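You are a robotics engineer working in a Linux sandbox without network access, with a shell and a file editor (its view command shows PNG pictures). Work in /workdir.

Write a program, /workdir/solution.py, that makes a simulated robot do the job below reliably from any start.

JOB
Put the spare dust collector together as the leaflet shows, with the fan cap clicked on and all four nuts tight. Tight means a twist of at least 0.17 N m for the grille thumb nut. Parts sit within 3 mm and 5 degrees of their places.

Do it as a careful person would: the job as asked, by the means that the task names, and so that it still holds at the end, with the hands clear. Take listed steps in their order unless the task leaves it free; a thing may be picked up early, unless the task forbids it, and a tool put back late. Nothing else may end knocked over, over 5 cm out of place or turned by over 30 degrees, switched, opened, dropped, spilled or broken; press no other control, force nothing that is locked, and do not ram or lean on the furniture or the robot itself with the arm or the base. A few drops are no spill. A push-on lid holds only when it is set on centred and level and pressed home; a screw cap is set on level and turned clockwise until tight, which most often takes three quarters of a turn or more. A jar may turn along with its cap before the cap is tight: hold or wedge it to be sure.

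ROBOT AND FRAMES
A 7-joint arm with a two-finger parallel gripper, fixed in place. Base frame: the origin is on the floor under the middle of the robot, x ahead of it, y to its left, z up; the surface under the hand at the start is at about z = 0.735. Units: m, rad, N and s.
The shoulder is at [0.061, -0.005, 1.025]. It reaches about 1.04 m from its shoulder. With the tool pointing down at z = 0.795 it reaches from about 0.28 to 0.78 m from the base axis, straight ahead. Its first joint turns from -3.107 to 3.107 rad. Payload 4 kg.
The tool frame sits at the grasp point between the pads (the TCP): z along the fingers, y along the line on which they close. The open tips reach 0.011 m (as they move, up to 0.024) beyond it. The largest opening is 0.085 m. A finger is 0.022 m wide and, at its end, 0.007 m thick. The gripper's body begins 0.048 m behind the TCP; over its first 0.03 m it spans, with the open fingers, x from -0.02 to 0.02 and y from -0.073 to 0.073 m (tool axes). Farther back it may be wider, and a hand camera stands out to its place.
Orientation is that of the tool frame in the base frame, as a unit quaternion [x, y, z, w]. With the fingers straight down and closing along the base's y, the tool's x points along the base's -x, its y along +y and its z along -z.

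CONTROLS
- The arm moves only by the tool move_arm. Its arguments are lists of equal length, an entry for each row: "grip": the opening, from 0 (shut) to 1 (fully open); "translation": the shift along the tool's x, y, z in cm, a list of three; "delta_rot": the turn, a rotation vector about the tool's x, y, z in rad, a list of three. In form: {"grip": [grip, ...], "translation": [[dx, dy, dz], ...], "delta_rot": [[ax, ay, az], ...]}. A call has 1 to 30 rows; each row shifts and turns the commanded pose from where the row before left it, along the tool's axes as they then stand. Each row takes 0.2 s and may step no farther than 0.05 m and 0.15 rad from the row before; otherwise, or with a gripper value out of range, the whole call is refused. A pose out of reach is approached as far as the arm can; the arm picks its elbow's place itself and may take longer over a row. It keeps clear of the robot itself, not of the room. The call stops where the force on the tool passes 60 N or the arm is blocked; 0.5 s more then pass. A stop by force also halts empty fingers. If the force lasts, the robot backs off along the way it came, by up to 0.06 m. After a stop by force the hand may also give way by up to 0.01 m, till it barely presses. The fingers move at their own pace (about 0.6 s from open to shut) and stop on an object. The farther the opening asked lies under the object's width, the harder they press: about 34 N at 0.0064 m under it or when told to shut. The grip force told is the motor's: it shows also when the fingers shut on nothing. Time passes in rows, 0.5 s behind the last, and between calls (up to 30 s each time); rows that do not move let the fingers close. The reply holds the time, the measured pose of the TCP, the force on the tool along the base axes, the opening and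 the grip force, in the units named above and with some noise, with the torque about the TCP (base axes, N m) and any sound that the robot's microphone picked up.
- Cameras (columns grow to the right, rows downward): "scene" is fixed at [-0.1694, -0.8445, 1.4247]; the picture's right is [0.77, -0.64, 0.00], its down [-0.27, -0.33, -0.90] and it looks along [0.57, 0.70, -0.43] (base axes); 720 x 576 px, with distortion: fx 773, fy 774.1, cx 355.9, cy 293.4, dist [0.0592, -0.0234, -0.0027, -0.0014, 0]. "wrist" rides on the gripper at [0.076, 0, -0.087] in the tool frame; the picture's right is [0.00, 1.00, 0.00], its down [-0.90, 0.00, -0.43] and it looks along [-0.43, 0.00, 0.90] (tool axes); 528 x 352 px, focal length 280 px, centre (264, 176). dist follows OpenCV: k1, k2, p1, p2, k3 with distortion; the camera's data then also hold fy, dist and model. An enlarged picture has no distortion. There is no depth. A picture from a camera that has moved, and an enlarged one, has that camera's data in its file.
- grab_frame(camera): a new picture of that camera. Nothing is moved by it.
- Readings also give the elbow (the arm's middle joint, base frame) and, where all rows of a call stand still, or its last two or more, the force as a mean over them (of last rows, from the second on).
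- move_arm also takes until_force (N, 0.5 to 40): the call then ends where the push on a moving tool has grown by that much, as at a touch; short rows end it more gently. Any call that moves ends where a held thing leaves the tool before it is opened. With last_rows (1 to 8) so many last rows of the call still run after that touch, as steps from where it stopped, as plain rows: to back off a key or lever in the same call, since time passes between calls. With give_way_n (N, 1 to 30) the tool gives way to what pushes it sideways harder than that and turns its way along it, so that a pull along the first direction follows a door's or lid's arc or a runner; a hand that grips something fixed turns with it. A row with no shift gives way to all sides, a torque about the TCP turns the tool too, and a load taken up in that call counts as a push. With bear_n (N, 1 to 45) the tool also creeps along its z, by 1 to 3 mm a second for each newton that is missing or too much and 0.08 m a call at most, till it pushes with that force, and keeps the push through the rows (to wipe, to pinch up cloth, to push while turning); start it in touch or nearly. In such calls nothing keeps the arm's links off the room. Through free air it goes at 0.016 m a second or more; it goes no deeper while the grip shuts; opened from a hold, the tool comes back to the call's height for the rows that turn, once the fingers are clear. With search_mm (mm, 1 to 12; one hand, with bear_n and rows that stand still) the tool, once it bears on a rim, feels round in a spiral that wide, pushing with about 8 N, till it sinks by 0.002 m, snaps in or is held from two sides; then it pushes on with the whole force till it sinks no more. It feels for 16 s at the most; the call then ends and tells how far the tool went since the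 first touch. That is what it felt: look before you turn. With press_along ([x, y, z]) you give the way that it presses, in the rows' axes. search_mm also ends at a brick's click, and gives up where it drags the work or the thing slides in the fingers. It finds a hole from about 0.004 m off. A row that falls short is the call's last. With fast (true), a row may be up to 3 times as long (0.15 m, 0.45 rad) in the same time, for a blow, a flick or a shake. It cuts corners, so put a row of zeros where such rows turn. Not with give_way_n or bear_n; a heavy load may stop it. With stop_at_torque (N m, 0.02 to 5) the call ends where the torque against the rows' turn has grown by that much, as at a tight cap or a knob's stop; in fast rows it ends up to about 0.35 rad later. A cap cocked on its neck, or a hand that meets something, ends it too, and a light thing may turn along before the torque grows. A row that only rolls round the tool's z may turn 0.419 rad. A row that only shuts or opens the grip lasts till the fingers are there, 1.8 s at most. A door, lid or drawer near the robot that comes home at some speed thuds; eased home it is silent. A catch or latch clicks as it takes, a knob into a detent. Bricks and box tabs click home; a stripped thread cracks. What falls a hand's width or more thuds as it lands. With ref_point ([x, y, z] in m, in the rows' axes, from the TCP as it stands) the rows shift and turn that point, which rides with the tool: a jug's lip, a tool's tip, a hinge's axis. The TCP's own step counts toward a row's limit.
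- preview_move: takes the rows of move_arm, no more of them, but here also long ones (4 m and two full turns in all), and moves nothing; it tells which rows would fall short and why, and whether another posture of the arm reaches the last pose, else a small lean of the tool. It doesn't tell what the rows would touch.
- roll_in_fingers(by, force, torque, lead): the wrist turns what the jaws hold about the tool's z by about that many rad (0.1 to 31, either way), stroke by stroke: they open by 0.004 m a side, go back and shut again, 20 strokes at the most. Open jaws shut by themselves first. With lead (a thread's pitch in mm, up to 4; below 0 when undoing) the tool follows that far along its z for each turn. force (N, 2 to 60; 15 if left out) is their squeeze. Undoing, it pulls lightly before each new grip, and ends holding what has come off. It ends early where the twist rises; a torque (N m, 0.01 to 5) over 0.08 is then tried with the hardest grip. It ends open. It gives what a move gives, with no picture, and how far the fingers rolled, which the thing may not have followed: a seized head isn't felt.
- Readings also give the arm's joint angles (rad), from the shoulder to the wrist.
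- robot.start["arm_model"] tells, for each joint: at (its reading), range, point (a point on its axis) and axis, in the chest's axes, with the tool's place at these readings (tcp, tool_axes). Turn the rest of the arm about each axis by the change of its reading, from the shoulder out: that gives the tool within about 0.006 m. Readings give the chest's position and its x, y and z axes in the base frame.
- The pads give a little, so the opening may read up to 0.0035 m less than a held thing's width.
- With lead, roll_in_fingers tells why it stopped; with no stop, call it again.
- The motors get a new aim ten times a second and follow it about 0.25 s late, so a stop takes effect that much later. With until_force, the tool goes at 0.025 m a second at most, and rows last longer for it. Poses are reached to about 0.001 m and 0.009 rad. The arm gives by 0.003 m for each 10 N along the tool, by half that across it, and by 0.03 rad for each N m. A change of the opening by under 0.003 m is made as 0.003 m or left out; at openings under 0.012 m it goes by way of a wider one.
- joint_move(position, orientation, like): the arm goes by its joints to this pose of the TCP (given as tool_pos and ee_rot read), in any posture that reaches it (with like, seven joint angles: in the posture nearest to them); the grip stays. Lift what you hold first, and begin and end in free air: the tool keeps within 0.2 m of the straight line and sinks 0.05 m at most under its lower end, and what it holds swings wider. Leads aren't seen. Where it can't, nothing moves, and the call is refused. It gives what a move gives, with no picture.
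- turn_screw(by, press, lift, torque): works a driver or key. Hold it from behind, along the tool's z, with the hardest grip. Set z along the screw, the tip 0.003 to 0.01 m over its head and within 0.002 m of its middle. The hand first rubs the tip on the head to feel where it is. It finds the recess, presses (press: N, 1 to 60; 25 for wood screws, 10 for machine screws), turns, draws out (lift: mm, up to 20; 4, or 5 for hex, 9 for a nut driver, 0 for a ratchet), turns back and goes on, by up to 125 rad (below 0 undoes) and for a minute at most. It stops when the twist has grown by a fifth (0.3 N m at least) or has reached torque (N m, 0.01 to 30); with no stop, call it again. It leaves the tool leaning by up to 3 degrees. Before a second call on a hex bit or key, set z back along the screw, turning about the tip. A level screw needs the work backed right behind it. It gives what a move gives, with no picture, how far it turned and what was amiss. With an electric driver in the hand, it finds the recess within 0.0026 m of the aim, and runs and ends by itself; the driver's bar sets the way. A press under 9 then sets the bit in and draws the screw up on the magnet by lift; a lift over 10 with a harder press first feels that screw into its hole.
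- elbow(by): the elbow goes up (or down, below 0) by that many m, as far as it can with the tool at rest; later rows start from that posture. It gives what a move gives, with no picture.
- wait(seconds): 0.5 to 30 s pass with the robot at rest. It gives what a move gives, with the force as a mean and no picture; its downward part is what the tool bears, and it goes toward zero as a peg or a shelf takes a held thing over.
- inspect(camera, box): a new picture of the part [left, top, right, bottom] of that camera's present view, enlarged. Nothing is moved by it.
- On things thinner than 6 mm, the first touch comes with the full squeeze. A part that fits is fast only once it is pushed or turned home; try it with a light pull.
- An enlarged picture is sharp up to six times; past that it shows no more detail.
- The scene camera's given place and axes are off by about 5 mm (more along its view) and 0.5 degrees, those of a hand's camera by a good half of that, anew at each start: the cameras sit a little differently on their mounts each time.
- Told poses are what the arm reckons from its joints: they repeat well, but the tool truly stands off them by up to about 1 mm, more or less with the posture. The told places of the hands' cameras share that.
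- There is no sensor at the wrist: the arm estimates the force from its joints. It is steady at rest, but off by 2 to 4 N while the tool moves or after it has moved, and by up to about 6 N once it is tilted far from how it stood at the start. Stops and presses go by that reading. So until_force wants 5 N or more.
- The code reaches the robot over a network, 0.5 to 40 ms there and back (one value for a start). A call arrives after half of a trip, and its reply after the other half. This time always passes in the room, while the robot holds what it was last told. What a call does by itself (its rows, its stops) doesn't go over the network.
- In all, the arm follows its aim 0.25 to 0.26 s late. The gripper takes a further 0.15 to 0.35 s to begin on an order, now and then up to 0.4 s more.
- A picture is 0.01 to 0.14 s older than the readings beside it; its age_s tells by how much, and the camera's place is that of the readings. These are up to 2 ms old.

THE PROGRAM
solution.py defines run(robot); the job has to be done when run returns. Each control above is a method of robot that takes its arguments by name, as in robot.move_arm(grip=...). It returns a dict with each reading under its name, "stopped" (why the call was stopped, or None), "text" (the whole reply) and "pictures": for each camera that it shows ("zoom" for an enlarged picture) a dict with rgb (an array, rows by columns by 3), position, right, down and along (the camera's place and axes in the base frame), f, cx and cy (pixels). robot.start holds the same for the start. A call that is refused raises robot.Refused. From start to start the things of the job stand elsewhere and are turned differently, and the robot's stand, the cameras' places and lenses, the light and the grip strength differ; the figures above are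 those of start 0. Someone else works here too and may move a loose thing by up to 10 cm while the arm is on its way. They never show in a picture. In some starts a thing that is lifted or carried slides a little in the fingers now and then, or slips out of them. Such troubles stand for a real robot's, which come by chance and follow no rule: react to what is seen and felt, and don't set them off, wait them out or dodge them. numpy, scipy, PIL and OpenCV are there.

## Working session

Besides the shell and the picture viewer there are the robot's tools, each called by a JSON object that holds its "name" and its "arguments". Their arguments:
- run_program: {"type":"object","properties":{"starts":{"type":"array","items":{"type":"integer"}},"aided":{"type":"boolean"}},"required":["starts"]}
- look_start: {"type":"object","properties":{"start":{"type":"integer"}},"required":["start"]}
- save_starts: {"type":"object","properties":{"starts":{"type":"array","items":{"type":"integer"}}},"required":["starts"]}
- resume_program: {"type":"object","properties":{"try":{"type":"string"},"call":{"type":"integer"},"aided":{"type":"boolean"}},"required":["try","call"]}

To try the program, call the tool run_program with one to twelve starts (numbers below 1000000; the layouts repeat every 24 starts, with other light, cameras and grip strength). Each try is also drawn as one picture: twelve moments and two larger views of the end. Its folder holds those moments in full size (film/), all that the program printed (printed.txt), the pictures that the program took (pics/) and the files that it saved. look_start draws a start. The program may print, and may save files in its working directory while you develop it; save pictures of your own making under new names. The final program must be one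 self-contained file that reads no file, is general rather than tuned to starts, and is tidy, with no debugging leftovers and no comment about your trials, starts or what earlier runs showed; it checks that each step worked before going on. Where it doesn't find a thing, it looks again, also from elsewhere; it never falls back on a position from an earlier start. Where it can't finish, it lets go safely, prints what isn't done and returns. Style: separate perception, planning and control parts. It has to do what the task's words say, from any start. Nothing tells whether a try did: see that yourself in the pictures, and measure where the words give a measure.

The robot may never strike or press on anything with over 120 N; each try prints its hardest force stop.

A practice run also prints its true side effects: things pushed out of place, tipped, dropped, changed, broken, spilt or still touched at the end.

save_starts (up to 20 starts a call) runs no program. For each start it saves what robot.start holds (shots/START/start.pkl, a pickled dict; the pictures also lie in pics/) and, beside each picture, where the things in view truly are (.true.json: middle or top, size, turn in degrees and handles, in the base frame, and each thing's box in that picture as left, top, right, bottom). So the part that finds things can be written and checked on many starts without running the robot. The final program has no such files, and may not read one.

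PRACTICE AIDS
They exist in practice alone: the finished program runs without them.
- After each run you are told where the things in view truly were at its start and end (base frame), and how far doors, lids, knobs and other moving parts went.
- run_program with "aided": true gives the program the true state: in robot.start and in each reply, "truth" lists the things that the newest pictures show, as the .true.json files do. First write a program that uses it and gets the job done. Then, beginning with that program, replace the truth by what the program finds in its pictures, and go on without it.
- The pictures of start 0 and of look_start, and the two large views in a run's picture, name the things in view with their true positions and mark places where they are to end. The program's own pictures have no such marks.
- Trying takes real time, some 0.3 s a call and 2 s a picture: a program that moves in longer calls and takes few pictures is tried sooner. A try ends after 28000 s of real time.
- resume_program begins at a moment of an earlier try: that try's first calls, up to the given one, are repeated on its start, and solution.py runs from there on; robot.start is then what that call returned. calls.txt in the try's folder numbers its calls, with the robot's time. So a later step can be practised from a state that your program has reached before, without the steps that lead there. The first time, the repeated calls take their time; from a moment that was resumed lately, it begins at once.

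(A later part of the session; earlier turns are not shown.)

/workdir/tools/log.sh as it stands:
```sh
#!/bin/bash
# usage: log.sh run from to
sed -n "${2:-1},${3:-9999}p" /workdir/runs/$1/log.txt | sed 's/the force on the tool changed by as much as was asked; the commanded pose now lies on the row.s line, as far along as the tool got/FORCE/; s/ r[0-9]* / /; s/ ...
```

{"name": "run_program", "arguments": {"starts": [312,313,314,315,316,317,318,319,321,323,329,331]}}

```text
start 312: the program ran to its end; ended at 1283 s after 698 calls; force stops 0; side effects: none; picture: runs/031_start312/film.png
truly, at the start (base frame, m): dust collector housing middle [0.65, 0.175, 0.784], turned -173.0 degrees; fan motor middle [0.539, 0.423, 0.76], turned -89.0 degrees; fan wheel middle [0.656, 0.455, 0.747], turned -35.0 degrees; spacer sleeve middle [0.708, 0.003, 0.764], turned 108.0 degrees; spacer sleeve middle [0.727, -0.074, 0.764], turned 99.0 degrees; spacer sleeve middle [0.726, 0.304, 0.76], turned 115.0 degrees; spacer sleeve middle [0.614, -0.155, 0.764], turned 71.0 degrees; filter frame middle [0.681, 0.615, 0.75], turned -89.0 degrees; pleated filter middle [0.539, 0.615, 0.747], turned 1.0 degrees; pleated filter middle [0.519, -0.131, 0.747], turned -38.0 degrees; slotted grille middle [0.745, -0.202, 0.756], turned -169.0 degrees; wrist rest middle [0.751, 0.449, 0.751], turned -89.0 degrees; fan cap middle [0.502, 0.568, 0.744], turned 144.0 degrees; grille thumb nut middle [0.578, 0.016, 0.746], turned -92.0 degrees; grille thumb nut middle [0.597, -0.05, 0.746], turned 73.0 degrees; grille thumb nut middle [0.522, 0.017, 0.746], turned -92.0 degrees
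truly, at the end (base frame, m): dust collector housing middle [0.65, 0.174, 0.784], turned -172.0 degrees; filter frame middle [0.651, 0.175, 0.807], turned 8.0 degrees; pleated filter middle [0.616, 0.171, 0.809], turned 8.0 degrees; pleated filter middle [0.687, 0.179, 0.809], turned 8.0 degrees; slotted grille middle [0.651, 0.174, 0.828], turned -172.0 degrees; wrist rest middle [0.66, 0.113, 0.834], turned -172.0 degrees; grille thumb nut middle [0.582, 0.227, 0.829], turned 5.0 degrees; grille thumb nut middle [0.719, 0.122, 0.829], turned 92.0 degrees; grille thumb nut middle [0.703, 0.243, 0.829], turned -55.0 degrees; grille thumb nut middle [0.598, 0.106, 0.829], turned 37.0 degrees; grille parts tray middle [0.626, -0.118, 0.741], turned -92.0 degrees; dust collector leaflet middle [0.908, 0.132, 0.868], turned -88.0 degrees
The dust collector is assembled.

start 313: the program ran to its end; ended at 1179 s after 679 calls; force stops 0; side effects: none; picture: runs/031_start313/film.png
truly, at the start (base frame, m): dust collector housing middle [0.555, 0.133, 0.784], turned 137.0 degrees; fan motor middle [0.444, 0.389, 0.757], turned 31.0 degrees; fan wheel middle [0.679, 0.379, 0.747], turned -90.0 degrees; spacer sleeve middle [0.718, 0.066, 0.76], turned 23.0 degrees; spacer sleeve middle [0.687, -0.14, 0.764], turned -46.0 degrees; spacer sleeve middle [0.736, 0.157, 0.76], turned 2.0 degrees; spacer sleeve middle [0.582, -0.232, 0.764], turned -132.0 degrees; filter frame middle [0.695, 0.548, 0.75], turned -90.0 degrees; pleated filter middle [0.553, 0.55, 0.747], turned 0.0 degrees; pleated filter middle [0.52, -0.274, 0.747], turned 0.0 degrees; slotted grille middle [0.695, -0.248, 0.756], turned -90.0 degrees; wrist rest middle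 [0.763, 0.382, 0.751], turned -90.0 degrees; fan cap middle [0.443, 0.525, 0.74], turned -137.0 degrees; grille thumb nut middle [0.593, -0.058, 0.746], turned 127.0 degrees; grille thumb nut middle [0.741, -0.102, 0.746], turned 116.0 degrees; grille thumb nut middle [0.537, -0.048, 0.746], turned -90.0 degrees
truly, at the end (base frame, m): dust collector housing middle [0.556, 0.131, 0.784], turned 138.0 degrees; filter frame middle [0.556, 0.131, 0.807], turned -42.0 degrees; pleated filter middle [0.53, 0.155, 0.809], turned -42.0 degrees; pleated filter middle [0.582, 0.107, 0.809], turned 138.0 degrees; slotted grille middle [0.557, 0.131, 0.828], turned 138.0 degrees; wrist rest middle [0.515, 0.085, 0.834], turned 138.0 degrees; grille thumb nut middle [0.47, 0.127, 0.829], turned 137.0 degrees; grille thumb nut middle [0.56, 0.045, 0.829], turned 99.0 degrees; grille thumb nut middle [0.642, 0.135, 0.829], turned -137.0 degrees; grille thumb nut middle [0.552, 0.217, 0.829], turned 131.0 degrees; grille parts tray middle [0.645, -0.18, 0.741], turned -90.0 degrees; dust collector leaflet middle [0.91, 0.118, 0.868], turned -89.0 degrees
The dust collector is assembled.

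start 314: the program ran to its end; ended at 1277 s after 705 calls; force stops 0; side effects: none; picture: runs/031_start314/film.png
truly, at the start (base frame, m): dust collector housing middle [0.567, 0.167, 0.784], turned 174.0 degrees; fan motor middle [0.537, 0.488, 0.76], turned -1.0 degrees; fan wheel middle [0.679, 0.379, 0.748], turned -90.0 degrees; spacer sleeve middle [0.705, 0.008, 0.76], turned 166.0 degrees; spacer sleeve middle [0.747, -0.13, 0.764], turned 175.0 degrees; spacer sleeve middle [0.781, 0.078, 0.76], turned -62.0 degrees; spacer sleeve middle [0.711, -0.139, 0.764], turned -32.0 degrees; filter frame middle [0.695, 0.548, 0.75], turned -90.0 degrees; pleated filter middle [0.42, 0.322, 0.743], turned -139.0 degrees; pleated filter middle [0.553, -0.265, 0.747], turned 0.0 degrees; slotted grille middle [0.706, -0.272, 0.756], turned 107.0 degrees; wrist rest middle [0.763, 0.382, 0.751], turned -90.0 degrees; fan cap middle [0.548, 0.547, 0.744], turned -149.0 degrees; grille thumb nut middle [0.593, -0.048, 0.746], turned -90.0 degrees; grille thumb nut middle [0.593, -0.106, 0.746], turned -90.0 degrees; grille thumb nut middle [0.392, -0.024, 0.742], turned 128.0 degrees
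truly, at the end (base frame, m): dust collector housing middle [0.567, 0.166, 0.784], turned 174.0 degrees; filter frame middle [0.568, 0.166, 0.807], turned -6.0 degrees; pleated filter middle [0.533, 0.17, 0.809], turned -6.0 degrees; pleated filter middle [0.604, 0.163, 0.809], turned 174.0 degrees; slotted grille middle [0.568, 0.166, 0.828], turned 174.0 degrees; wrist rest middle [0.561, 0.104, 0.834], turned 174.0 degrees; grille thumb nut middle [0.634, 0.221, 0.829], turned -98.0 degrees; grille thumb nut middle [0.622, 0.099, 0.829], turned -110.0 degrees; grille thumb nut middle [0.513, 0.233, 0.829], turned 140.0 degrees; grille thumb nut middle [0.5, 0.112, 0.829], turned 19.0 degrees; grille parts tray middle [0.645, -0.18, 0.741], turned -90.0 degrees; dust collector leaflet middle [0.913, 0.152, 0.868], turned -89.0 degrees
The dust collector is assembled.

start 315: the program ran to its end; ended at 1174 s after 672 calls; force stops 0; side effects: none; picture: runs/031_start315/film.png
truly, at the start (base frame, m): dust collector housing middle [0.618, 0.128, 0.784], turned -164.0 degrees; fan motor middle [0.554, 0.551, 0.76], turned -45.0 degrees; fan wheel middle [0.651, 0.396, 0.748], turned 174.0 degrees; spacer sleeve middle [0.729, 0.005, 0.76], turned -39.0 degrees; spacer sleeve middle [0.626, -0.185, 0.764], turned 111.0 degrees; spacer sleeve middle [0.761, -0.036, 0.764], turned -133.0 degrees; spacer sleeve middle [0.776, -0.079, 0.764], turned -175.0 degrees; filter frame middle [0.695, 0.548, 0.75], turned -90.0 degrees; pleated filter middle [0.439, 0.354, 0.743], turned 157.0 degrees; pleated filter middle [0.531, -0.29, 0.747], turned 13.0 degrees; slotted grille middle [0.752, -0.255, 0.756], turned -86.0 degrees; wrist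 rest middle [0.763, 0.382, 0.751], turned -90.0 degrees; fan cap middle [0.441, 0.538, 0.74], turned 38.0 degrees; grille thumb nut middle [0.593, -0.048, 0.746], turned -90.0 degrees; grille thumb nut middle [0.746, -0.137, 0.746], turned 131.0 degrees; grille thumb nut middle [0.523, -0.21, 0.746], turned -146.0 degrees
truly, at the end (base frame, m): dust collector housing middle [0.618, 0.129, 0.784], turned -164.0 degrees; filter frame middle [0.619, 0.129, 0.807], turned -164.0 degrees; pleated filter middle [0.584, 0.119, 0.809], turned 16.0 degrees; pleated filter middle [0.653, 0.139, 0.809], turned 16.0 degrees; slotted grille middle [0.619, 0.129, 0.828], turned -164.0 degrees; wrist rest middle [0.636, 0.069, 0.834], turned -164.0 degrees; grille thumb nut middle [0.66, 0.204, 0.829], turned -105.0 degrees; grille thumb nut middle [0.576, 0.053, 0.829], turned 102.0 degrees; grille thumb nut middle [0.694, 0.087, 0.829], turned -138.0 degrees; grille thumb nut middle [0.543, 0.171, 0.829], turned 12.0 degrees; grille parts tray middle [0.645, -0.18, 0.741], turned -90.0 degrees; dust collector leaflet middle [0.904, 0.148, 0.868], turned -91.0 degrees
The dust collector is assembled.

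start 316: the program ran to its end; ended at 1157 s after 657 calls; force stops 0; side effects: none; picture: runs/031_start316/film.png
truly, at the start (base frame, m): dust collector housing middle [0.645, 0.246, 0.784], turned -16.0 degrees; fan motor middle [0.57, 0.499, 0.76], turned -43.0 degrees; fan wheel middle [0.679, 0.479, 0.748], turned -90.0 degrees; spacer sleeve middle [0.678, 0.077, 0.764], turned -42.0 degrees; spacer sleeve middle [0.59, -0.065, 0.764], turned -171.0 degrees; spacer sleeve middle [0.777, 0.142, 0.76], turned 46.0 degrees; spacer sleeve middle [0.584, -0.121, 0.764], turned 3.0 degrees; filter frame middle [0.58, 0.628, 0.75], turned -178.0 degrees; pleated filter middle [0.414, 0.58, 0.743], turned 162.0 degrees; pleated filter middle [0.564, -0.198, 0.747], turned 113.0 degrees; slotted grille middle [0.782, -0.172, 0.754], turned -120.0 degrees; wrist rest middle [0.763, 0.482, 0.751], turned -90.0 degrees; fan cap middle [0.4, 0.43, 0.74], turned -90.0 degrees; grille thumb nut middle [0.577, 0.078, 0.746], turned 171.0 degrees; grille thumb nut middle [0.667, -0.01, 0.746], turned 120.0 degrees; grille thumb nut middle [0.405, -0.139, 0.742], turned -92.0 degrees
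truly, at the end (base frame, m): dust collector housing middle [0.623, 0.225, 0.784], turned -18.0 degrees; filter frame middle [0.624, 0.224, 0.807], turned 162.0 degrees; pleated filter middle [0.658, 0.214, 0.809], turned 162.0 degrees; pleated filter middle [0.59, 0.235, 0.809], turned 162.0 degrees; slotted grille middle [0.624, 0.224, 0.828], turned -18.0 degrees; wrist rest middle [0.643, 0.283, 0.834], turned 162.0 degrees; grille thumb nut middle [0.663, 0.148, 0.829], turned -84.0 degrees; grille thumb nut middle [0.584, 0.301, 0.829], turned 124.0 degrees; grille thumb nut middle [0.7, 0.264, 0.829], turned -85.0 degrees; grille thumb nut middle [0.547, 0.185, 0.829], turned -139.0 degrees; grille parts tray middle [0.645, -0.08, 0.741], turned -90.0 degrees
The dust collector is assembled.

start 317: the program ran to its end; ended at 1054 s after 611 calls; force stops 0; side effects: none; picture: runs/031_start317/film.png
truly, at the start (base frame, m): dust collector housing middle [0.638, 0.111, 0.784], turned -17.0 degrees; fan motor middle [0.338, 0.408, 0.757], turned -126.0 degrees; fan wheel middle [0.625, 0.327, 0.747], turned -101.0 degrees; spacer sleeve middle [0.773, 0.107, 0.76], turned 170.0 degrees; spacer sleeve middle [0.589, -0.179, 0.764], turned 52.0 degrees; spacer sleeve middle [0.771, -0.081, 0.764], turned 73.0 degrees; spacer sleeve middle [0.691, -0.144, 0.764], turned 167.0 degrees; filter frame middle [0.695, 0.498, 0.75], turned -90.0 degrees; pleated filter middle [0.562, 0.513, 0.747], turned 15.0 degrees; pleated filter middle [0.562, -0.29, 0.747], turned -80.0 degrees; slotted grille middle [0.732, -0.315, 0.756], turned 79.0 degrees; wrist rest middle [0.763, 0.332, 0.751], turned -90.0 degrees; fan cap middle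 [0.347, 0.271, 0.74], turned -57.0 degrees; grille thumb nut middle [0.593, -0.098, 0.746], turned -90.0 degrees; grille thumb nut middle [0.596, -0.217, 0.746], turned -179.0 degrees; grille thumb nut middle [0.382, -0.307, 0.742], turned 180.0 degrees
truly, at the end (base frame, m): dust collector housing middle [0.638, 0.112, 0.784], turned -17.0 degrees; filter frame middle [0.637, 0.112, 0.807], turned -17.0 degrees; pleated filter middle [0.671, 0.102, 0.809], turned -17.0 degrees; pleated filter middle [0.603, 0.123, 0.809], turned -17.0 degrees; slotted grille middle [0.638, 0.112, 0.828], turned -17.0 degrees; wrist rest middle [0.655, 0.171, 0.834], turned 163.0 degrees; grille thumb nut middle [0.598, 0.188, 0.829], turned -84.0 degrees; grille thumb nut middle [0.562, 0.072, 0.829], turned 173.0 degrees; grille thumb nut middle [0.678, 0.035, 0.829], turned -168.0 degrees; grille thumb nut middle [0.714, 0.152, 0.829], turned 154.0 degrees; fan parts tray middle [0.645, 0.43, 0.739], turned -90.0 degrees; dust collector leaflet middle [0.913, 0.168, 0.868], turned -91.0 degrees
The dust collector is assembled.

start 318: the program ran to its end; ended at 1108 s after 632 calls; force stops 0; side effects: none; picture: runs/031_start318/film.png
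truly, at the start (base frame, m): dust collector housing middle [0.643, 0.079, 0.784], turned 146.0 degrees; fan motor middle [0.41, 0.28, 0.757], turned -7.0 degrees; fan wheel middle [0.679, 0.329, 0.747], turned -90.0 degrees; spacer sleeve middle [0.776, -0.111, 0.764], turned -136.0 degrees; spacer sleeve middle [0.684, -0.159, 0.764], turned -169.0 degrees; spacer sleeve middle [0.65, -0.083, 0.764], turned 124.0 degrees; spacer sleeve middle [0.73, -0.147, 0.764], turned 84.0 degrees; filter frame middle [0.695, 0.498, 0.75], turned -90.0 degrees; pleated filter middle [0.57, 0.456, 0.747], turned -13.0 degrees; pleated filter middle [0.565, -0.337, 0.747], turned -158.0 degrees; slotted grille middle [0.728, -0.322, 0.756], turned -157.0 degrees; wrist rest middle [0.763, 0.332, 0.751], turned -90.0 degrees; fan cap middle [0.429, 0.469, 0.74], turned -141.0 degrees; grille thumb nut middle [0.593, -0.098, 0.746], turned -90.0 degrees; grille thumb nut middle [0.593, -0.156, 0.746], turned -90.0 degrees; grille thumb nut middle [0.546, -0.196, 0.746], turned 10.0 degrees
truly, at the end (base frame, m): dust collector housing middle [0.641, 0.078, 0.784], turned 146.0 degrees; filter frame middle [0.642, 0.077, 0.807], turned -34.0 degrees; pleated filter middle [0.672, 0.057, 0.809], turned -34.0 degrees; pleated filter middle [0.612, 0.097, 0.809], turned -34.0 degrees; slotted grille middle [0.642, 0.077, 0.828], turned 146.0 degrees; wrist rest middle [0.607, 0.026, 0.834], turned 146.0 degrees; grille thumb nut middle [0.557, 0.061, 0.829], turned -99.0 degrees; grille thumb nut middle [0.658, -0.007, 0.829], turned -104.0 degrees; grille thumb nut middle [0.726, 0.094, 0.829], turned -9.0 degrees; grille thumb nut middle [0.625, 0.162, 0.829], turned 137.0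 degrees; grille parts tray middle [0.645, -0.23, 0.741], turned -90.0 degrees; dust collector leaflet middle [0.916, 0.104, 0.868], turned -89.0 degrees
The dust collector is assembled.

start 319: the program ran to its end; ended at 1102 s after 635 calls; force stops 0; side effects: none; picture: runs/031_start319/film.png
truly, at the start (base frame, m): dust collector housing middle [0.58, 0.161, 0.784], turned -89.0 degrees; fan motor middle [0.382, 0.378, 0.757], turned 1.0 degrees; fan wheel middle [0.679, 0.379, 0.747], turned -90.0 degrees; spacer sleeve middle [0.597, 0.032, 0.76], turned 43.0 degrees; spacer sleeve middle [0.592, -0.152, 0.764], turned -141.0 degrees; spacer sleeve middle [0.728, 0.184, 0.76], turned -47.0 degrees; spacer sleeve middle [0.691, -0.16, 0.764], turned 173.0 degrees; filter frame middle [0.695, 0.548, 0.75], turned -90.0 degrees; pleated filter middle [0.553, 0.55, 0.747], turned 0.0 degrees; pleated filter middle [0.522, -0.276, 0.747], turned -5.0 degrees; slotted grille middle [0.664, -0.271, 0.756], turned -95.0 degrees; wrist rest middle [0.763, 0.382, 0.751], turned -90.0 degrees; fan cap middle [0.452, 0.343, 0.74], turned 64.0 degrees; grille thumb nut middle [0.507, 0.004, 0.742], turned 32.0 degrees; grille thumb nut middle [0.697, -0.11, 0.746], turned -180.0 degrees; grille thumb nut middle [0.548, -0.183, 0.746], turned -5.0 degrees
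truly, at the end (base frame, m): dust collector housing middle [0.58, 0.162, 0.784], turned -89.0 degrees; filter frame middle [0.58, 0.163, 0.807], turned -89.0 degrees; pleated filter middle [0.581, 0.127, 0.809], turned -90.0 degrees; pleated filter middle [0.58, 0.199, 0.809], turned 91.0 degrees; slotted grille middle [0.58, 0.163, 0.828], turned -89.0 degrees; wrist rest middle [0.643, 0.163, 0.834], turned -89.0 degrees; grille thumb nut middle [0.52, 0.101, 0.829], turned 107.0 degrees; grille thumb nut middle [0.642, 0.102, 0.829], turned 176.0 degrees; grille thumb nut middle [0.64, 0.224, 0.829], turned -36.0 degrees; grille thumb nut middle [0.518, 0.223, 0.829], turned -106.0 degrees; grille parts tray middle [0.62, -0.199, 0.741], turned -95.0 degrees; dust collector leaflet middle [0.91, 0.177, 0.868], turned -90.0 degrees
The dust collector is assembled.

start 321: the program ran to its end; ended at 429 s after 296 calls; force stops 0; side effects: none; picture: runs/031_start321/film.png
truly, at the start (base frame, m): dust collector housing middle [0.711, 0.004, 0.784], turned 139.0 degrees; fan motor middle [0.6, 0.208, 0.76], turned -90.0 degrees; fan wheel middle [0.729, 0.229, 0.747], turned -90.0 degrees; spacer sleeve middle [0.681, -0.185, 0.764], turned -142.0 degrees; spacer sleeve middle [0.733, -0.277, 0.764], turned 173.0 degrees; spacer sleeve middle [0.81, -0.177, 0.764], turned 176.0 degrees; spacer sleeve middle [0.651, -0.25, 0.764], turned -115.0 degrees; filter frame middle [0.726, 0.393, 0.75], turned 72.0 degrees; pleated filter middle [0.448, 0.227, 0.743], turned -172.0 degrees; pleated filter middle [0.603, -0.415, 0.747], turned 0.0 degrees; slotted grille middle [0.791, -0.435, 0.756], turned -47.0 degrees; wrist rest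 middle [0.813, 0.232, 0.751], turned -90.0 degrees; fan cap middle [0.577, 0.398, 0.744], turned -97.0 degrees; grille thumb nut middle [0.642, -0.31, 0.746], turned -144.0 degrees; grille thumb nut middle [0.689, -0.28, 0.746], turned 161.0 degrees; grille thumb nut middle [0.617, -0.172, 0.746], turned -110.0 degrees
truly, at the end (base frame, m): dust collector housing middle [0.669, -0.006, 0.784], turned 138.0 degrees; fan motor middle [0.669, -0.006, 0.768], turned -132.0 degrees; fan wheel middle [0.668, -0.006, 0.774], turned -118.0 degrees; spacer sleeve middle [0.673, -0.093, 0.771], turned -62.0 degrees; spacer sleeve middle [0.665, 0.08, 0.771], turned -166.0 degrees; spacer sleeve middle [0.583, -0.01, 0.771], turned -37.0 degrees; filter frame middle [0.686, -0.022, 0.833], turned 137.0 degrees; pleated filter middle [0.448, 0.227, 0.743], turned -172.0 degrees; pleated filter middle [0.603, -0.415, 0.747], turned 0.0 degrees; slotted grille middle [0.791, -0.435, 0.756], turned -47.0 degrees; wrist rest middle [0.813, 0.232, 0.751], turned -90.0 degrees; fan cap middle [0.669, -0.006, 0.789], turned -79.0 degrees; grille thumb nut middle [0.642, -0.31, 0.746], turned -144.0 degrees; grille thumb nut middle [0.689, -0.28, 0.746], turned 161.0 degrees; grille thumb nut middle [0.617, -0.172, 0.746], turned -110.0 degrees; grille thumb nut middle [0.574, -0.272, 0.746], turned 108.0 degrees
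Stopped: the housing is not to be seen.
Not done: filter frame, filter, filter, grille, thumb nut, thumb nut, thumb nut, thumb nut, wrist rest.

start 323: the program ran to its end; ended at 178 s after 119 calls; force stops 0; side effects: none; picture: runs/031_start323/film.png
truly, at the start (base frame, m): dust collector housing middle [0.604, 0.233, 0.784], turned -96.0 degrees; fan motor middle [0.395, 0.457, 0.757], turned -82.0 degrees; fan wheel middle [0.67, 0.42, 0.747], turned 14.0 degrees; spacer sleeve middle [0.612, 0.098, 0.76], turned 21.0 degrees; spacer sleeve middle [0.616, -0.056, 0.764], turned 102.0 degrees; spacer sleeve middle [0.734, 0.166, 0.76], turned -174.0 degrees; spacer sleeve middle [0.724, -0.063, 0.764], turned 124.0 degrees; filter frame middle [0.695, 0.598, 0.75], turned -90.0 degrees; pleated filter middle [0.539, 0.567, 0.747], turned 150.0 degrees; pleated filter middle [0.507, -0.188, 0.747], turned -179.0 degrees; slotted grille middle [0.753, -0.215, 0.756], turned 179.0 degrees; wrist rest middle [0.763, 0.432, 0.751], turned -90.0 degrees; fan cap middle [0.429, 0.372, 0.74], turned -176.0 degrees; grille thumb nut middle [0.58, 0.01, 0.746], turned 122.0 degrees; grille thumb nut middle [0.582, -0.061, 0.746], turned -91.0 degrees; grille thumb nut middle [0.536, -0.013, 0.746], turned 176.0 degrees
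truly, at the end (base frame, m): dust collector housing middle [0.604, 0.233, 0.784], turned -96.0 degrees; fan motor middle [0.604, 0.233, 0.768], turned 174.0 degrees; fan wheel middle [0.605, 0.232, 0.774], turned 8.0 degrees; spacer sleeve middle [0.612, 0.098, 0.76], turned 21.0 degrees; spacer sleeve middle [0.616, -0.056, 0.764], turned 102.0 degrees; spacer sleeve middle [0.734, 0.166, 0.76], turned -174.0 degrees; spacer sleeve middle [0.724, -0.063, 0.764], turned 124.0 degrees; filter frame middle [0.695, 0.598, 0.75], turned -90.0 degrees; pleated filter middle [0.539, 0.567, 0.747], turned 150.0 degrees; pleated filter middle [0.507, -0.188, 0.747], turned -179.0 degrees; slotted grille middle [0.753, -0.215, 0.756], turned 179.0 degrees; wrist rest middle [0.763, 0.432, 0.751], turned -90.0 degrees; fan cap middle [0.429, 0.372, 0.74], turned -176.0 degrees; grille thumb nut middle [0.58, 0.01, 0.746], turned 122.0 degrees; grille thumb nut middle [0.582, -0.061, 0.746], turned -91.0 degrees; grille thumb nut middle [0.536, -0.013, 0.746], turned 176.0 degrees
Stopped: the fan cap cannot be taken.
Not done: fan cap, spacer sleeve, spacer sleeve, spacer sleeve, spacer sleeve, filter frame, filter, filter, grille, thumb nut, thumb nut, thumb nut, thumb nut, wrist rest.

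start 329: the program ran to its end; ended at 1113 s after 634 calls; force stops 0; side effects: none; picture: runs/031_start329/film.png
truly, at the start (base frame, m): dust collector housing middle [0.524, 0.077, 0.784], turned 118.0 degrees; fan motor middle [0.37, 0.349, 0.757], turned 180.0 degrees; fan wheel middle [0.679, 0.329, 0.747], turned -90.0 degrees; spacer sleeve middle [0.678, -0.045, 0.76], turned 163.0 degrees; spacer sleeve middle [0.65, -0.133, 0.764], turned 115.0 degrees; spacer sleeve middle [0.755, -0.109, 0.764], turned 99.0 degrees; spacer sleeve middle [0.78, -0.16, 0.764], turned -37.0 degrees; filter frame middle [0.695, 0.498, 0.75], turned -90.0 degrees; pleated filter middle [0.531, 0.508, 0.747], turned 171.0 degrees; pleated filter middle [0.553, -0.315, 0.747], turned 0.0 degrees; slotted grille middle [0.732, -0.294, 0.756], turned -147.0 degrees; wrist rest middle [0.763, 0.332, 0.751], turned -90.0 degrees; fan cap middle [0.45, 0.459, 0.74], turned -13.0 degrees; grille thumb nut middle [0.584, -0.075, 0.746], turned -124.0 degrees; grille thumb nut middle [0.588, -0.184, 0.746], turned -147.0 degrees; grille thumb nut middle [0.536, -0.238, 0.746], turned -175.0 degrees
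truly, at the end (base frame, m): dust collector housing middle [0.524, 0.077, 0.784], turned 118.0 degrees; filter frame middle [0.524, 0.076, 0.807], turned -62.0 degrees; pleated filter middle [0.541, 0.045, 0.809], turned 118.0 degrees; pleated filter middle [0.507, 0.108, 0.809], turned 118.0 degrees; slotted grille middle [0.525, 0.076, 0.828], turned 118.0 degrees; wrist rest middle [0.47, 0.047, 0.834], turned 118.0 degrees; grille thumb nut middle [0.549, 0.159, 0.829], turned -5.0 degrees; grille thumb nut middle [0.499, -0.006, 0.829], turned -155.0 degrees; grille thumb nut middle [0.441, 0.102, 0.829], turned 175.0 degrees; grille thumb nut middle [0.607, 0.052, 0.829], turned 28.0 degrees; grille parts tray middle [0.646, -0.231, 0.741], turned -90.0 degrees; dust collector leaflet middle [0.914, 0.121, 0.868], turned -91.0 degrees
The dust collector is assembled.

start 331: the program ran to its end; ended at 985 s after 563 calls; force stops 0; side effects: none; picture: runs/031_start331/film.png
truly, at the start (base frame, m): dust collector housing middle [0.623, 0.065, 0.784], turned 2.0 degrees; fan motor middle [0.383, 0.267, 0.757], turned -81.0 degrees; fan wheel middle [0.639, 0.284, 0.747], turned -56.0 degrees; spacer sleeve middle [0.709, -0.134, 0.764], turned 167.0 degrees; spacer sleeve middle [0.769, -0.237, 0.764], turned 39.0 degrees; spacer sleeve middle [0.735, -0.052, 0.76], turned -99.0 degrees; spacer sleeve middle [0.636, -0.223, 0.764], turned 59.0 degrees; filter frame middle [0.695, 0.448, 0.75], turned -90.0 degrees; pleated filter middle [0.419, 0.374, 0.743], turned 4.0 degrees; pleated filter middle [0.553, -0.365, 0.747], turned 0.0 degrees; slotted grille middle [0.695, -0.348, 0.756], turned -90.0 degrees; wrist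 rest middle [0.763, 0.282, 0.751], turned -90.0 degrees; fan cap middle [0.517, 0.23, 0.744], turned -50.0 degrees; grille thumb nut middle [0.576, -0.203, 0.746], turned -89.0 degrees; grille thumb nut middle [0.546, -0.086, 0.742], turned 57.0 degrees; grille thumb nut middle [0.44, -0.339, 0.742], turned -147.0 degrees
truly, at the end (base frame, m): dust collector housing middle [0.622, 0.065, 0.784], turned 2.0 degrees; filter frame middle [0.622, 0.065, 0.807], turned 2.0 degrees; pleated filter middle [0.586, 0.063, 0.809], turned -178.0 degrees; slotted grille middle [0.622, 0.064, 0.828], turned 2.0 degrees; grille thumb nut middle [0.559, 0.123, 0.829], turned 27.0 degrees; grille thumb nut middle [0.546, -0.086, 0.742], turned 57.0 degrees; grille thumb nut middle [0.564, 0.001, 0.829], turned -148.0 degrees; grille thumb nut middle [0.681, 0.128, 0.829], turned 29.0 degrees; grille parts tray middle [0.645, -0.28, 0.741], turned -90.0 degrees; dust collector leaflet middle [0.918, 0.051, 0.868], turned -89.0 degrees
Stopped: the thumb nut cannot be taken.
Not done: thumb nut, wrist rest.
```

```bash
cd /workdir
echo == 321; tools/log.sh 031_start321 1 400 190 | grep -v "elbow" | tail -42 | cut -c1-190; echo == 323; tools/log.sh 031_start323 1 400 190 | grep -v elbow | tail -6;  grep find_parts runs/031_start323/log.txt | cut -c1-900; echo == 331; tools/log.sh 031_start331 1 900 190 | grep -v elbow | tail -8; grep find_parts runs/031_start331/log.txt | cut -c1-900
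```

```text
== 321
#193 t269 match v193 spacer sleeve: sup 0.94 share 1.00 d [0.68 -0.56 -1.24] [-0.25 -0.02 -0.04] surprise 0.6 [809.9 -178.2 3.4 y-0.0 t0.2]
#196 t272 match v196 spacer sleeve: sup 0.86 share 1.00 d [0.61 -0.03 0.31] [-0.31 -0.44 -0.09] surprise 1.9 [810.8 -178.3 3.9 y-0.1 t0.6]
#197 t273 take spacer sleeve from tilt 0 pitch 12 skew 0 at [0. 0.] w 16.1 ff 17.2 in-hand offset [0.29 -0.08 0.02] [-0.02 -0.09 -0.] q [-0.2 1.22 0.14 0.55 -0.14 1.16 0.01]
#199 t275 match v199 spacer sleeve: sup 0.87 share 0.64 d [-0.06 0.44 0.12] [0.8 -0.07 -0.13] surprise 1.3 [810.3 -176.8 23.7 y-0.2 t0.9]
#201 t280 match v201 spacer sleeve: sup 0.88 share 0.65 d [-0.18 0.03 -0.38] [0.53 0.07 -0.07] surprise 0.6 [664.4 79.0 110.7 y17.7 t0.5]
#202 t280 match v202 housing: sup 0.82 share 0.58 d [-0.02 0.14 0.17] [0.07 0.01 0.] surprise 0.4 [668.6 -6.5 -0.5 y137.8 t0.0]
#205 t286 lower left -1.6 F [-0.1 0.3 0.6] lateral [0.32 -0.11]
#207 t289 let_go lean 12
#208 t289 match v208 spacer sleeve: sup 0.96 share 0.91 d [1.13 -0.28 0.92] [0.01 0.21 0.01] surprise 1.5 [665.5 79.3 11.9 y17.8 t0.2]
#208 t289 install DONE spacer sleeve [665.2 79.3 10.9 y137.8 t0.0] 
#210 t292 match v210 filter frame: sup 0.93 share 0.73 d [0.04 0.24 0.27] [0.14 0.09 0.02] surprise 0.2 [726.6 392.1 3.8 y71.6 t0.1]
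#213 t297 match v213 filter frame: sup 0.89 share 0.58 d [0.21 -0.05 0.25] [0.17 0.03 0.03] surprise 1.1 [726.8 392.1 4.1 y71.6 t0.1]
#214 t299 take filter frame from tilt 0 pitch 21 skew 0 at [0. 0.] w 4.1 ff 39.4 in-hand offset [0. -0.69 0.55] [0.08 0. -0.] q [0.73 1.26 0.31 0.6 0.01 1.08 -0.99]
#216 t300 match v216 filter frame: sup 0.88 share 0.60 d [-0.62 0.25 0.19] [0.04 -0.05 -0.04] surprise 2.2 [726.2 392.2 24.6 y71.7 t0.1]
#217 t302 TEXT stopped in row 6: the held thing left the tool; the commanded pose is now the measured one F [0.3 1.6 1.] w 0.0
#217 t302 install SETBACK the arm was stopped on its way
#217 t302 put_back 
#231 t321 examine 0.97 filter frame mid [725.33 392.75 15.25] y72 t0 
#231 t321 trace True 0 filter frame near [733.14 346.5 838.51] 
#233 t325 match v233 filter frame: sup 0.91 share 0.72 d [0.19 0.02 0.23] [0.11 0.01 0.03] surprise 0.1 [725.5 392.8 4.0 y71.8 t0.0]
#236 t330 match v236 filter frame: sup 0.87 share 0.58 d [0.12 0.35 0.03] [0.01 0.05 -0.01] surprise 1.6 [725.6 393.1 4.0 y71.8 t0.0]
#237 t331 take filter frame from tilt 0 pitch 21 skew 0 at [0. 0.] w 4.1 ff 39.7 in-hand offset [-0. -0.21 -0.45] [-0.03 0. -0.] q [0.72 1.26 0.26 0.61 0.06 1.08 -1.]
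#239 t332 match v239 filter frame: sup 0.84 share 0.60 d [-0.08 0.05 -0.3] [0.01 0.01 -0.05] surprise 0.7 [725.8 393.0 24.4 y71.9 t0.1]
#241 t337 match v241 filter frame: sup 0.90 share 0.60 d [-0.22 -0.25 -6.77] [-0.2 0.3 0.06] surprise 19.7 [669.0 -7.0 104.1 y137.6 t0.2]
#243 t339 match v243 housing: sup 0.89 share 0.17 d [0.06 0.18 -0.32] [-0.08 0.19 -0.05] surprise 0.9 [668.5 -6.4 -0.8 y137.7 t0.2]
#245 t341 match v245 housing: sup 0.91 share 0.17 d [-0.04 -0.18 0.2] [-0.11 -0.09 -0.11] surprise 1.0 [668.6 -6.7 -0.5 y137.7 t0.1]
#246 t343 TEXT stopped in row 4: the held thing left the tool; the commanded pose is now the measured one F [0.9 0.7 0.7] w 0.0
#246 t343 install SETBACK the filter frame was stopped on its way
#246 t343 put_back 
#254 t356 seek_assembly SETBACK the housing is not to be seen
#254 t356 put_back 
#262 t370 seek_assembly SETBACK the housing is not to be seen
#262 t370 put_back 
#270 t384 seek_assembly SETBACK the housing is not to be seen
#270 t384 put_back 
#278 t398 seek_assembly SETBACK the housing is not to be seen
#278 t398 put_back 
#286 t412 seek_assembly SETBACK the housing is not to be seen
#286 t412 put_back 
#294 t427 seek_assembly SETBACK the housing is not to be seen
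#294 t427 FAILURE the housing is not to be seen
#294 t427 put_back 
== 323
#116 t165 let_go lean 9
#117 t165 match v117 fan wheel: sup 0.71 share 0.86 d [0.28 -0.38 0.26] [0.32 0.17 -0.22] surprise 0.8 [604.3 233.8 32.1 y7.1 t0.2]
#117 t165 install DONE fan wheel [604.3 233.8 32.0 y-95.7 t0.1] 
#117 t165 fetch False
#117 t165 FAILURE the fan cap cannot be taken
#117 t165 put_back 
#57 t81 r111 find_parts sing[602.5 233.2 -0.0 y-96.3 t0.3] rame[691.4 596.9 1.6 y89.9 t0.6] ille[750.6 -211.6 11.4 y178.9 t4.6] heel[665.3 420.8 4.2 y13.5 t0.6] rest[758.2 431.8 3.7 y90.0 t4.6] lter[505.2 -186.5 3.2 y1.2 t0.3] lter[536.1 566.5 1.9 y150.1 t1.9] otor[392.6 454.8 -0.4 y7.6 t0.3]  nut[577.6 11.0 4.2 y2.9 t0.2]  nut[523.5 -58.8 4.9 y-0.4 t0.3]  nut[533.2 -12.3 1.1 y26.3 t0.1]  nut[579.2 -60.0 4.9 y28.1 t0.1] eeve[615.5 -54.5 1.8 y-0.0 t1.7] eeve[721.4 -62.2 2.6 y0.0 t0.1] eeve[731.0 167.1 0.2 y3.0 t0.3] eeve[609.3 97.4 2.3 y0.0 t0.0]  cap[426.8 371.5 -1.8 y-5.9 t0.2]
== 331
#558 t958 roll 0.4 F [0.7 2.5 0.7] Mz 0.12 sw 0.82 w 24.8 ff 31.1
#560 t971 TEXT fingers rolled: 0.017 / strokes: 2 / stopped: the twist at the wrist rose to the torque asked for F [-0.45 0.57 -0.24] w 37.2
#560 t971 tighten True
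#561 t972 screw DONE [621.3 65.3 -0.5 y2.4 t0.1] 
#561 t972 install DONE thumb nut [563.6 1.2 86.6 y2.4 t0.0] 
#561 t972 fetch False
#561 t972 FAILURE the thumb nut cannot be taken
#561 t972 put_back 
#97 t143 r162 find_parts sing[623.0 65.1 -0.3 y2.2 t0.1] rame[695.4 447.8 3.7 y90.0 t0.3] ille[694.8 -347.7 12.7 y-90.0 t0.1] heel[638.8 286.4 4.3 y45.8 t0.5] rest[763.0 282.4 3.3 y90.2 t2.8] lter[552.9 -363.3 4.4 y-0.0 t3.4] lter[417.8 373.9 -0.0 y4.2 t4.0] otor[383.3 266.9 0.6 y8.7 t0.1]  nut[545.5 -84.7 -3.7 y-2.5 t0.2]  nut[547.6 -266.8 3.9 y16.8 t0.0]  nut[440.0 -337.6 1.9 y0.3 t0.1]  nut[574.9 -202.4 5.6 y1.8 t0.1] eeve[709.3 -133.2 1.5 y0.0 t0.1] eeve[735.0 -51.2 0.1 y3.3 t0.8] eeve[636.0 -223.4 4.6 y-0.1 t0.0] eeve[768.9 -236.7 3.0 y0.0 t0.1]  cap[518.0 229.4 6.4 y-4.7 t0.0]
```

```bash
cd /workdir; ls; wc -l src/*; ls runs | tail -15
```

```text
__pycache__
dev
pics
runs
shots
solution.py
src
start0
tools
view
   101 src/a_head.py
   183 src/b_shapes.py
   172 src/c_models.py
   212 src/d_fit.py
    58 src/e_part.py
    62 src/explore_lib.py
   294 src/f_find.py
    92 src/g_reach.py
   361 src/h_plan.py
   130 src/k_arm.py
   183 src/l_observer.py
   210 src/m_hand.py
   324 src/p_job.py
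  2382 total
030_start210
030_start212
030_start220
031_start312
031_start313
031_start314
031_start315
031_start316
031_start317
031_start318
031_start319
031_start321
031_start323
031_start329
031_start331
```

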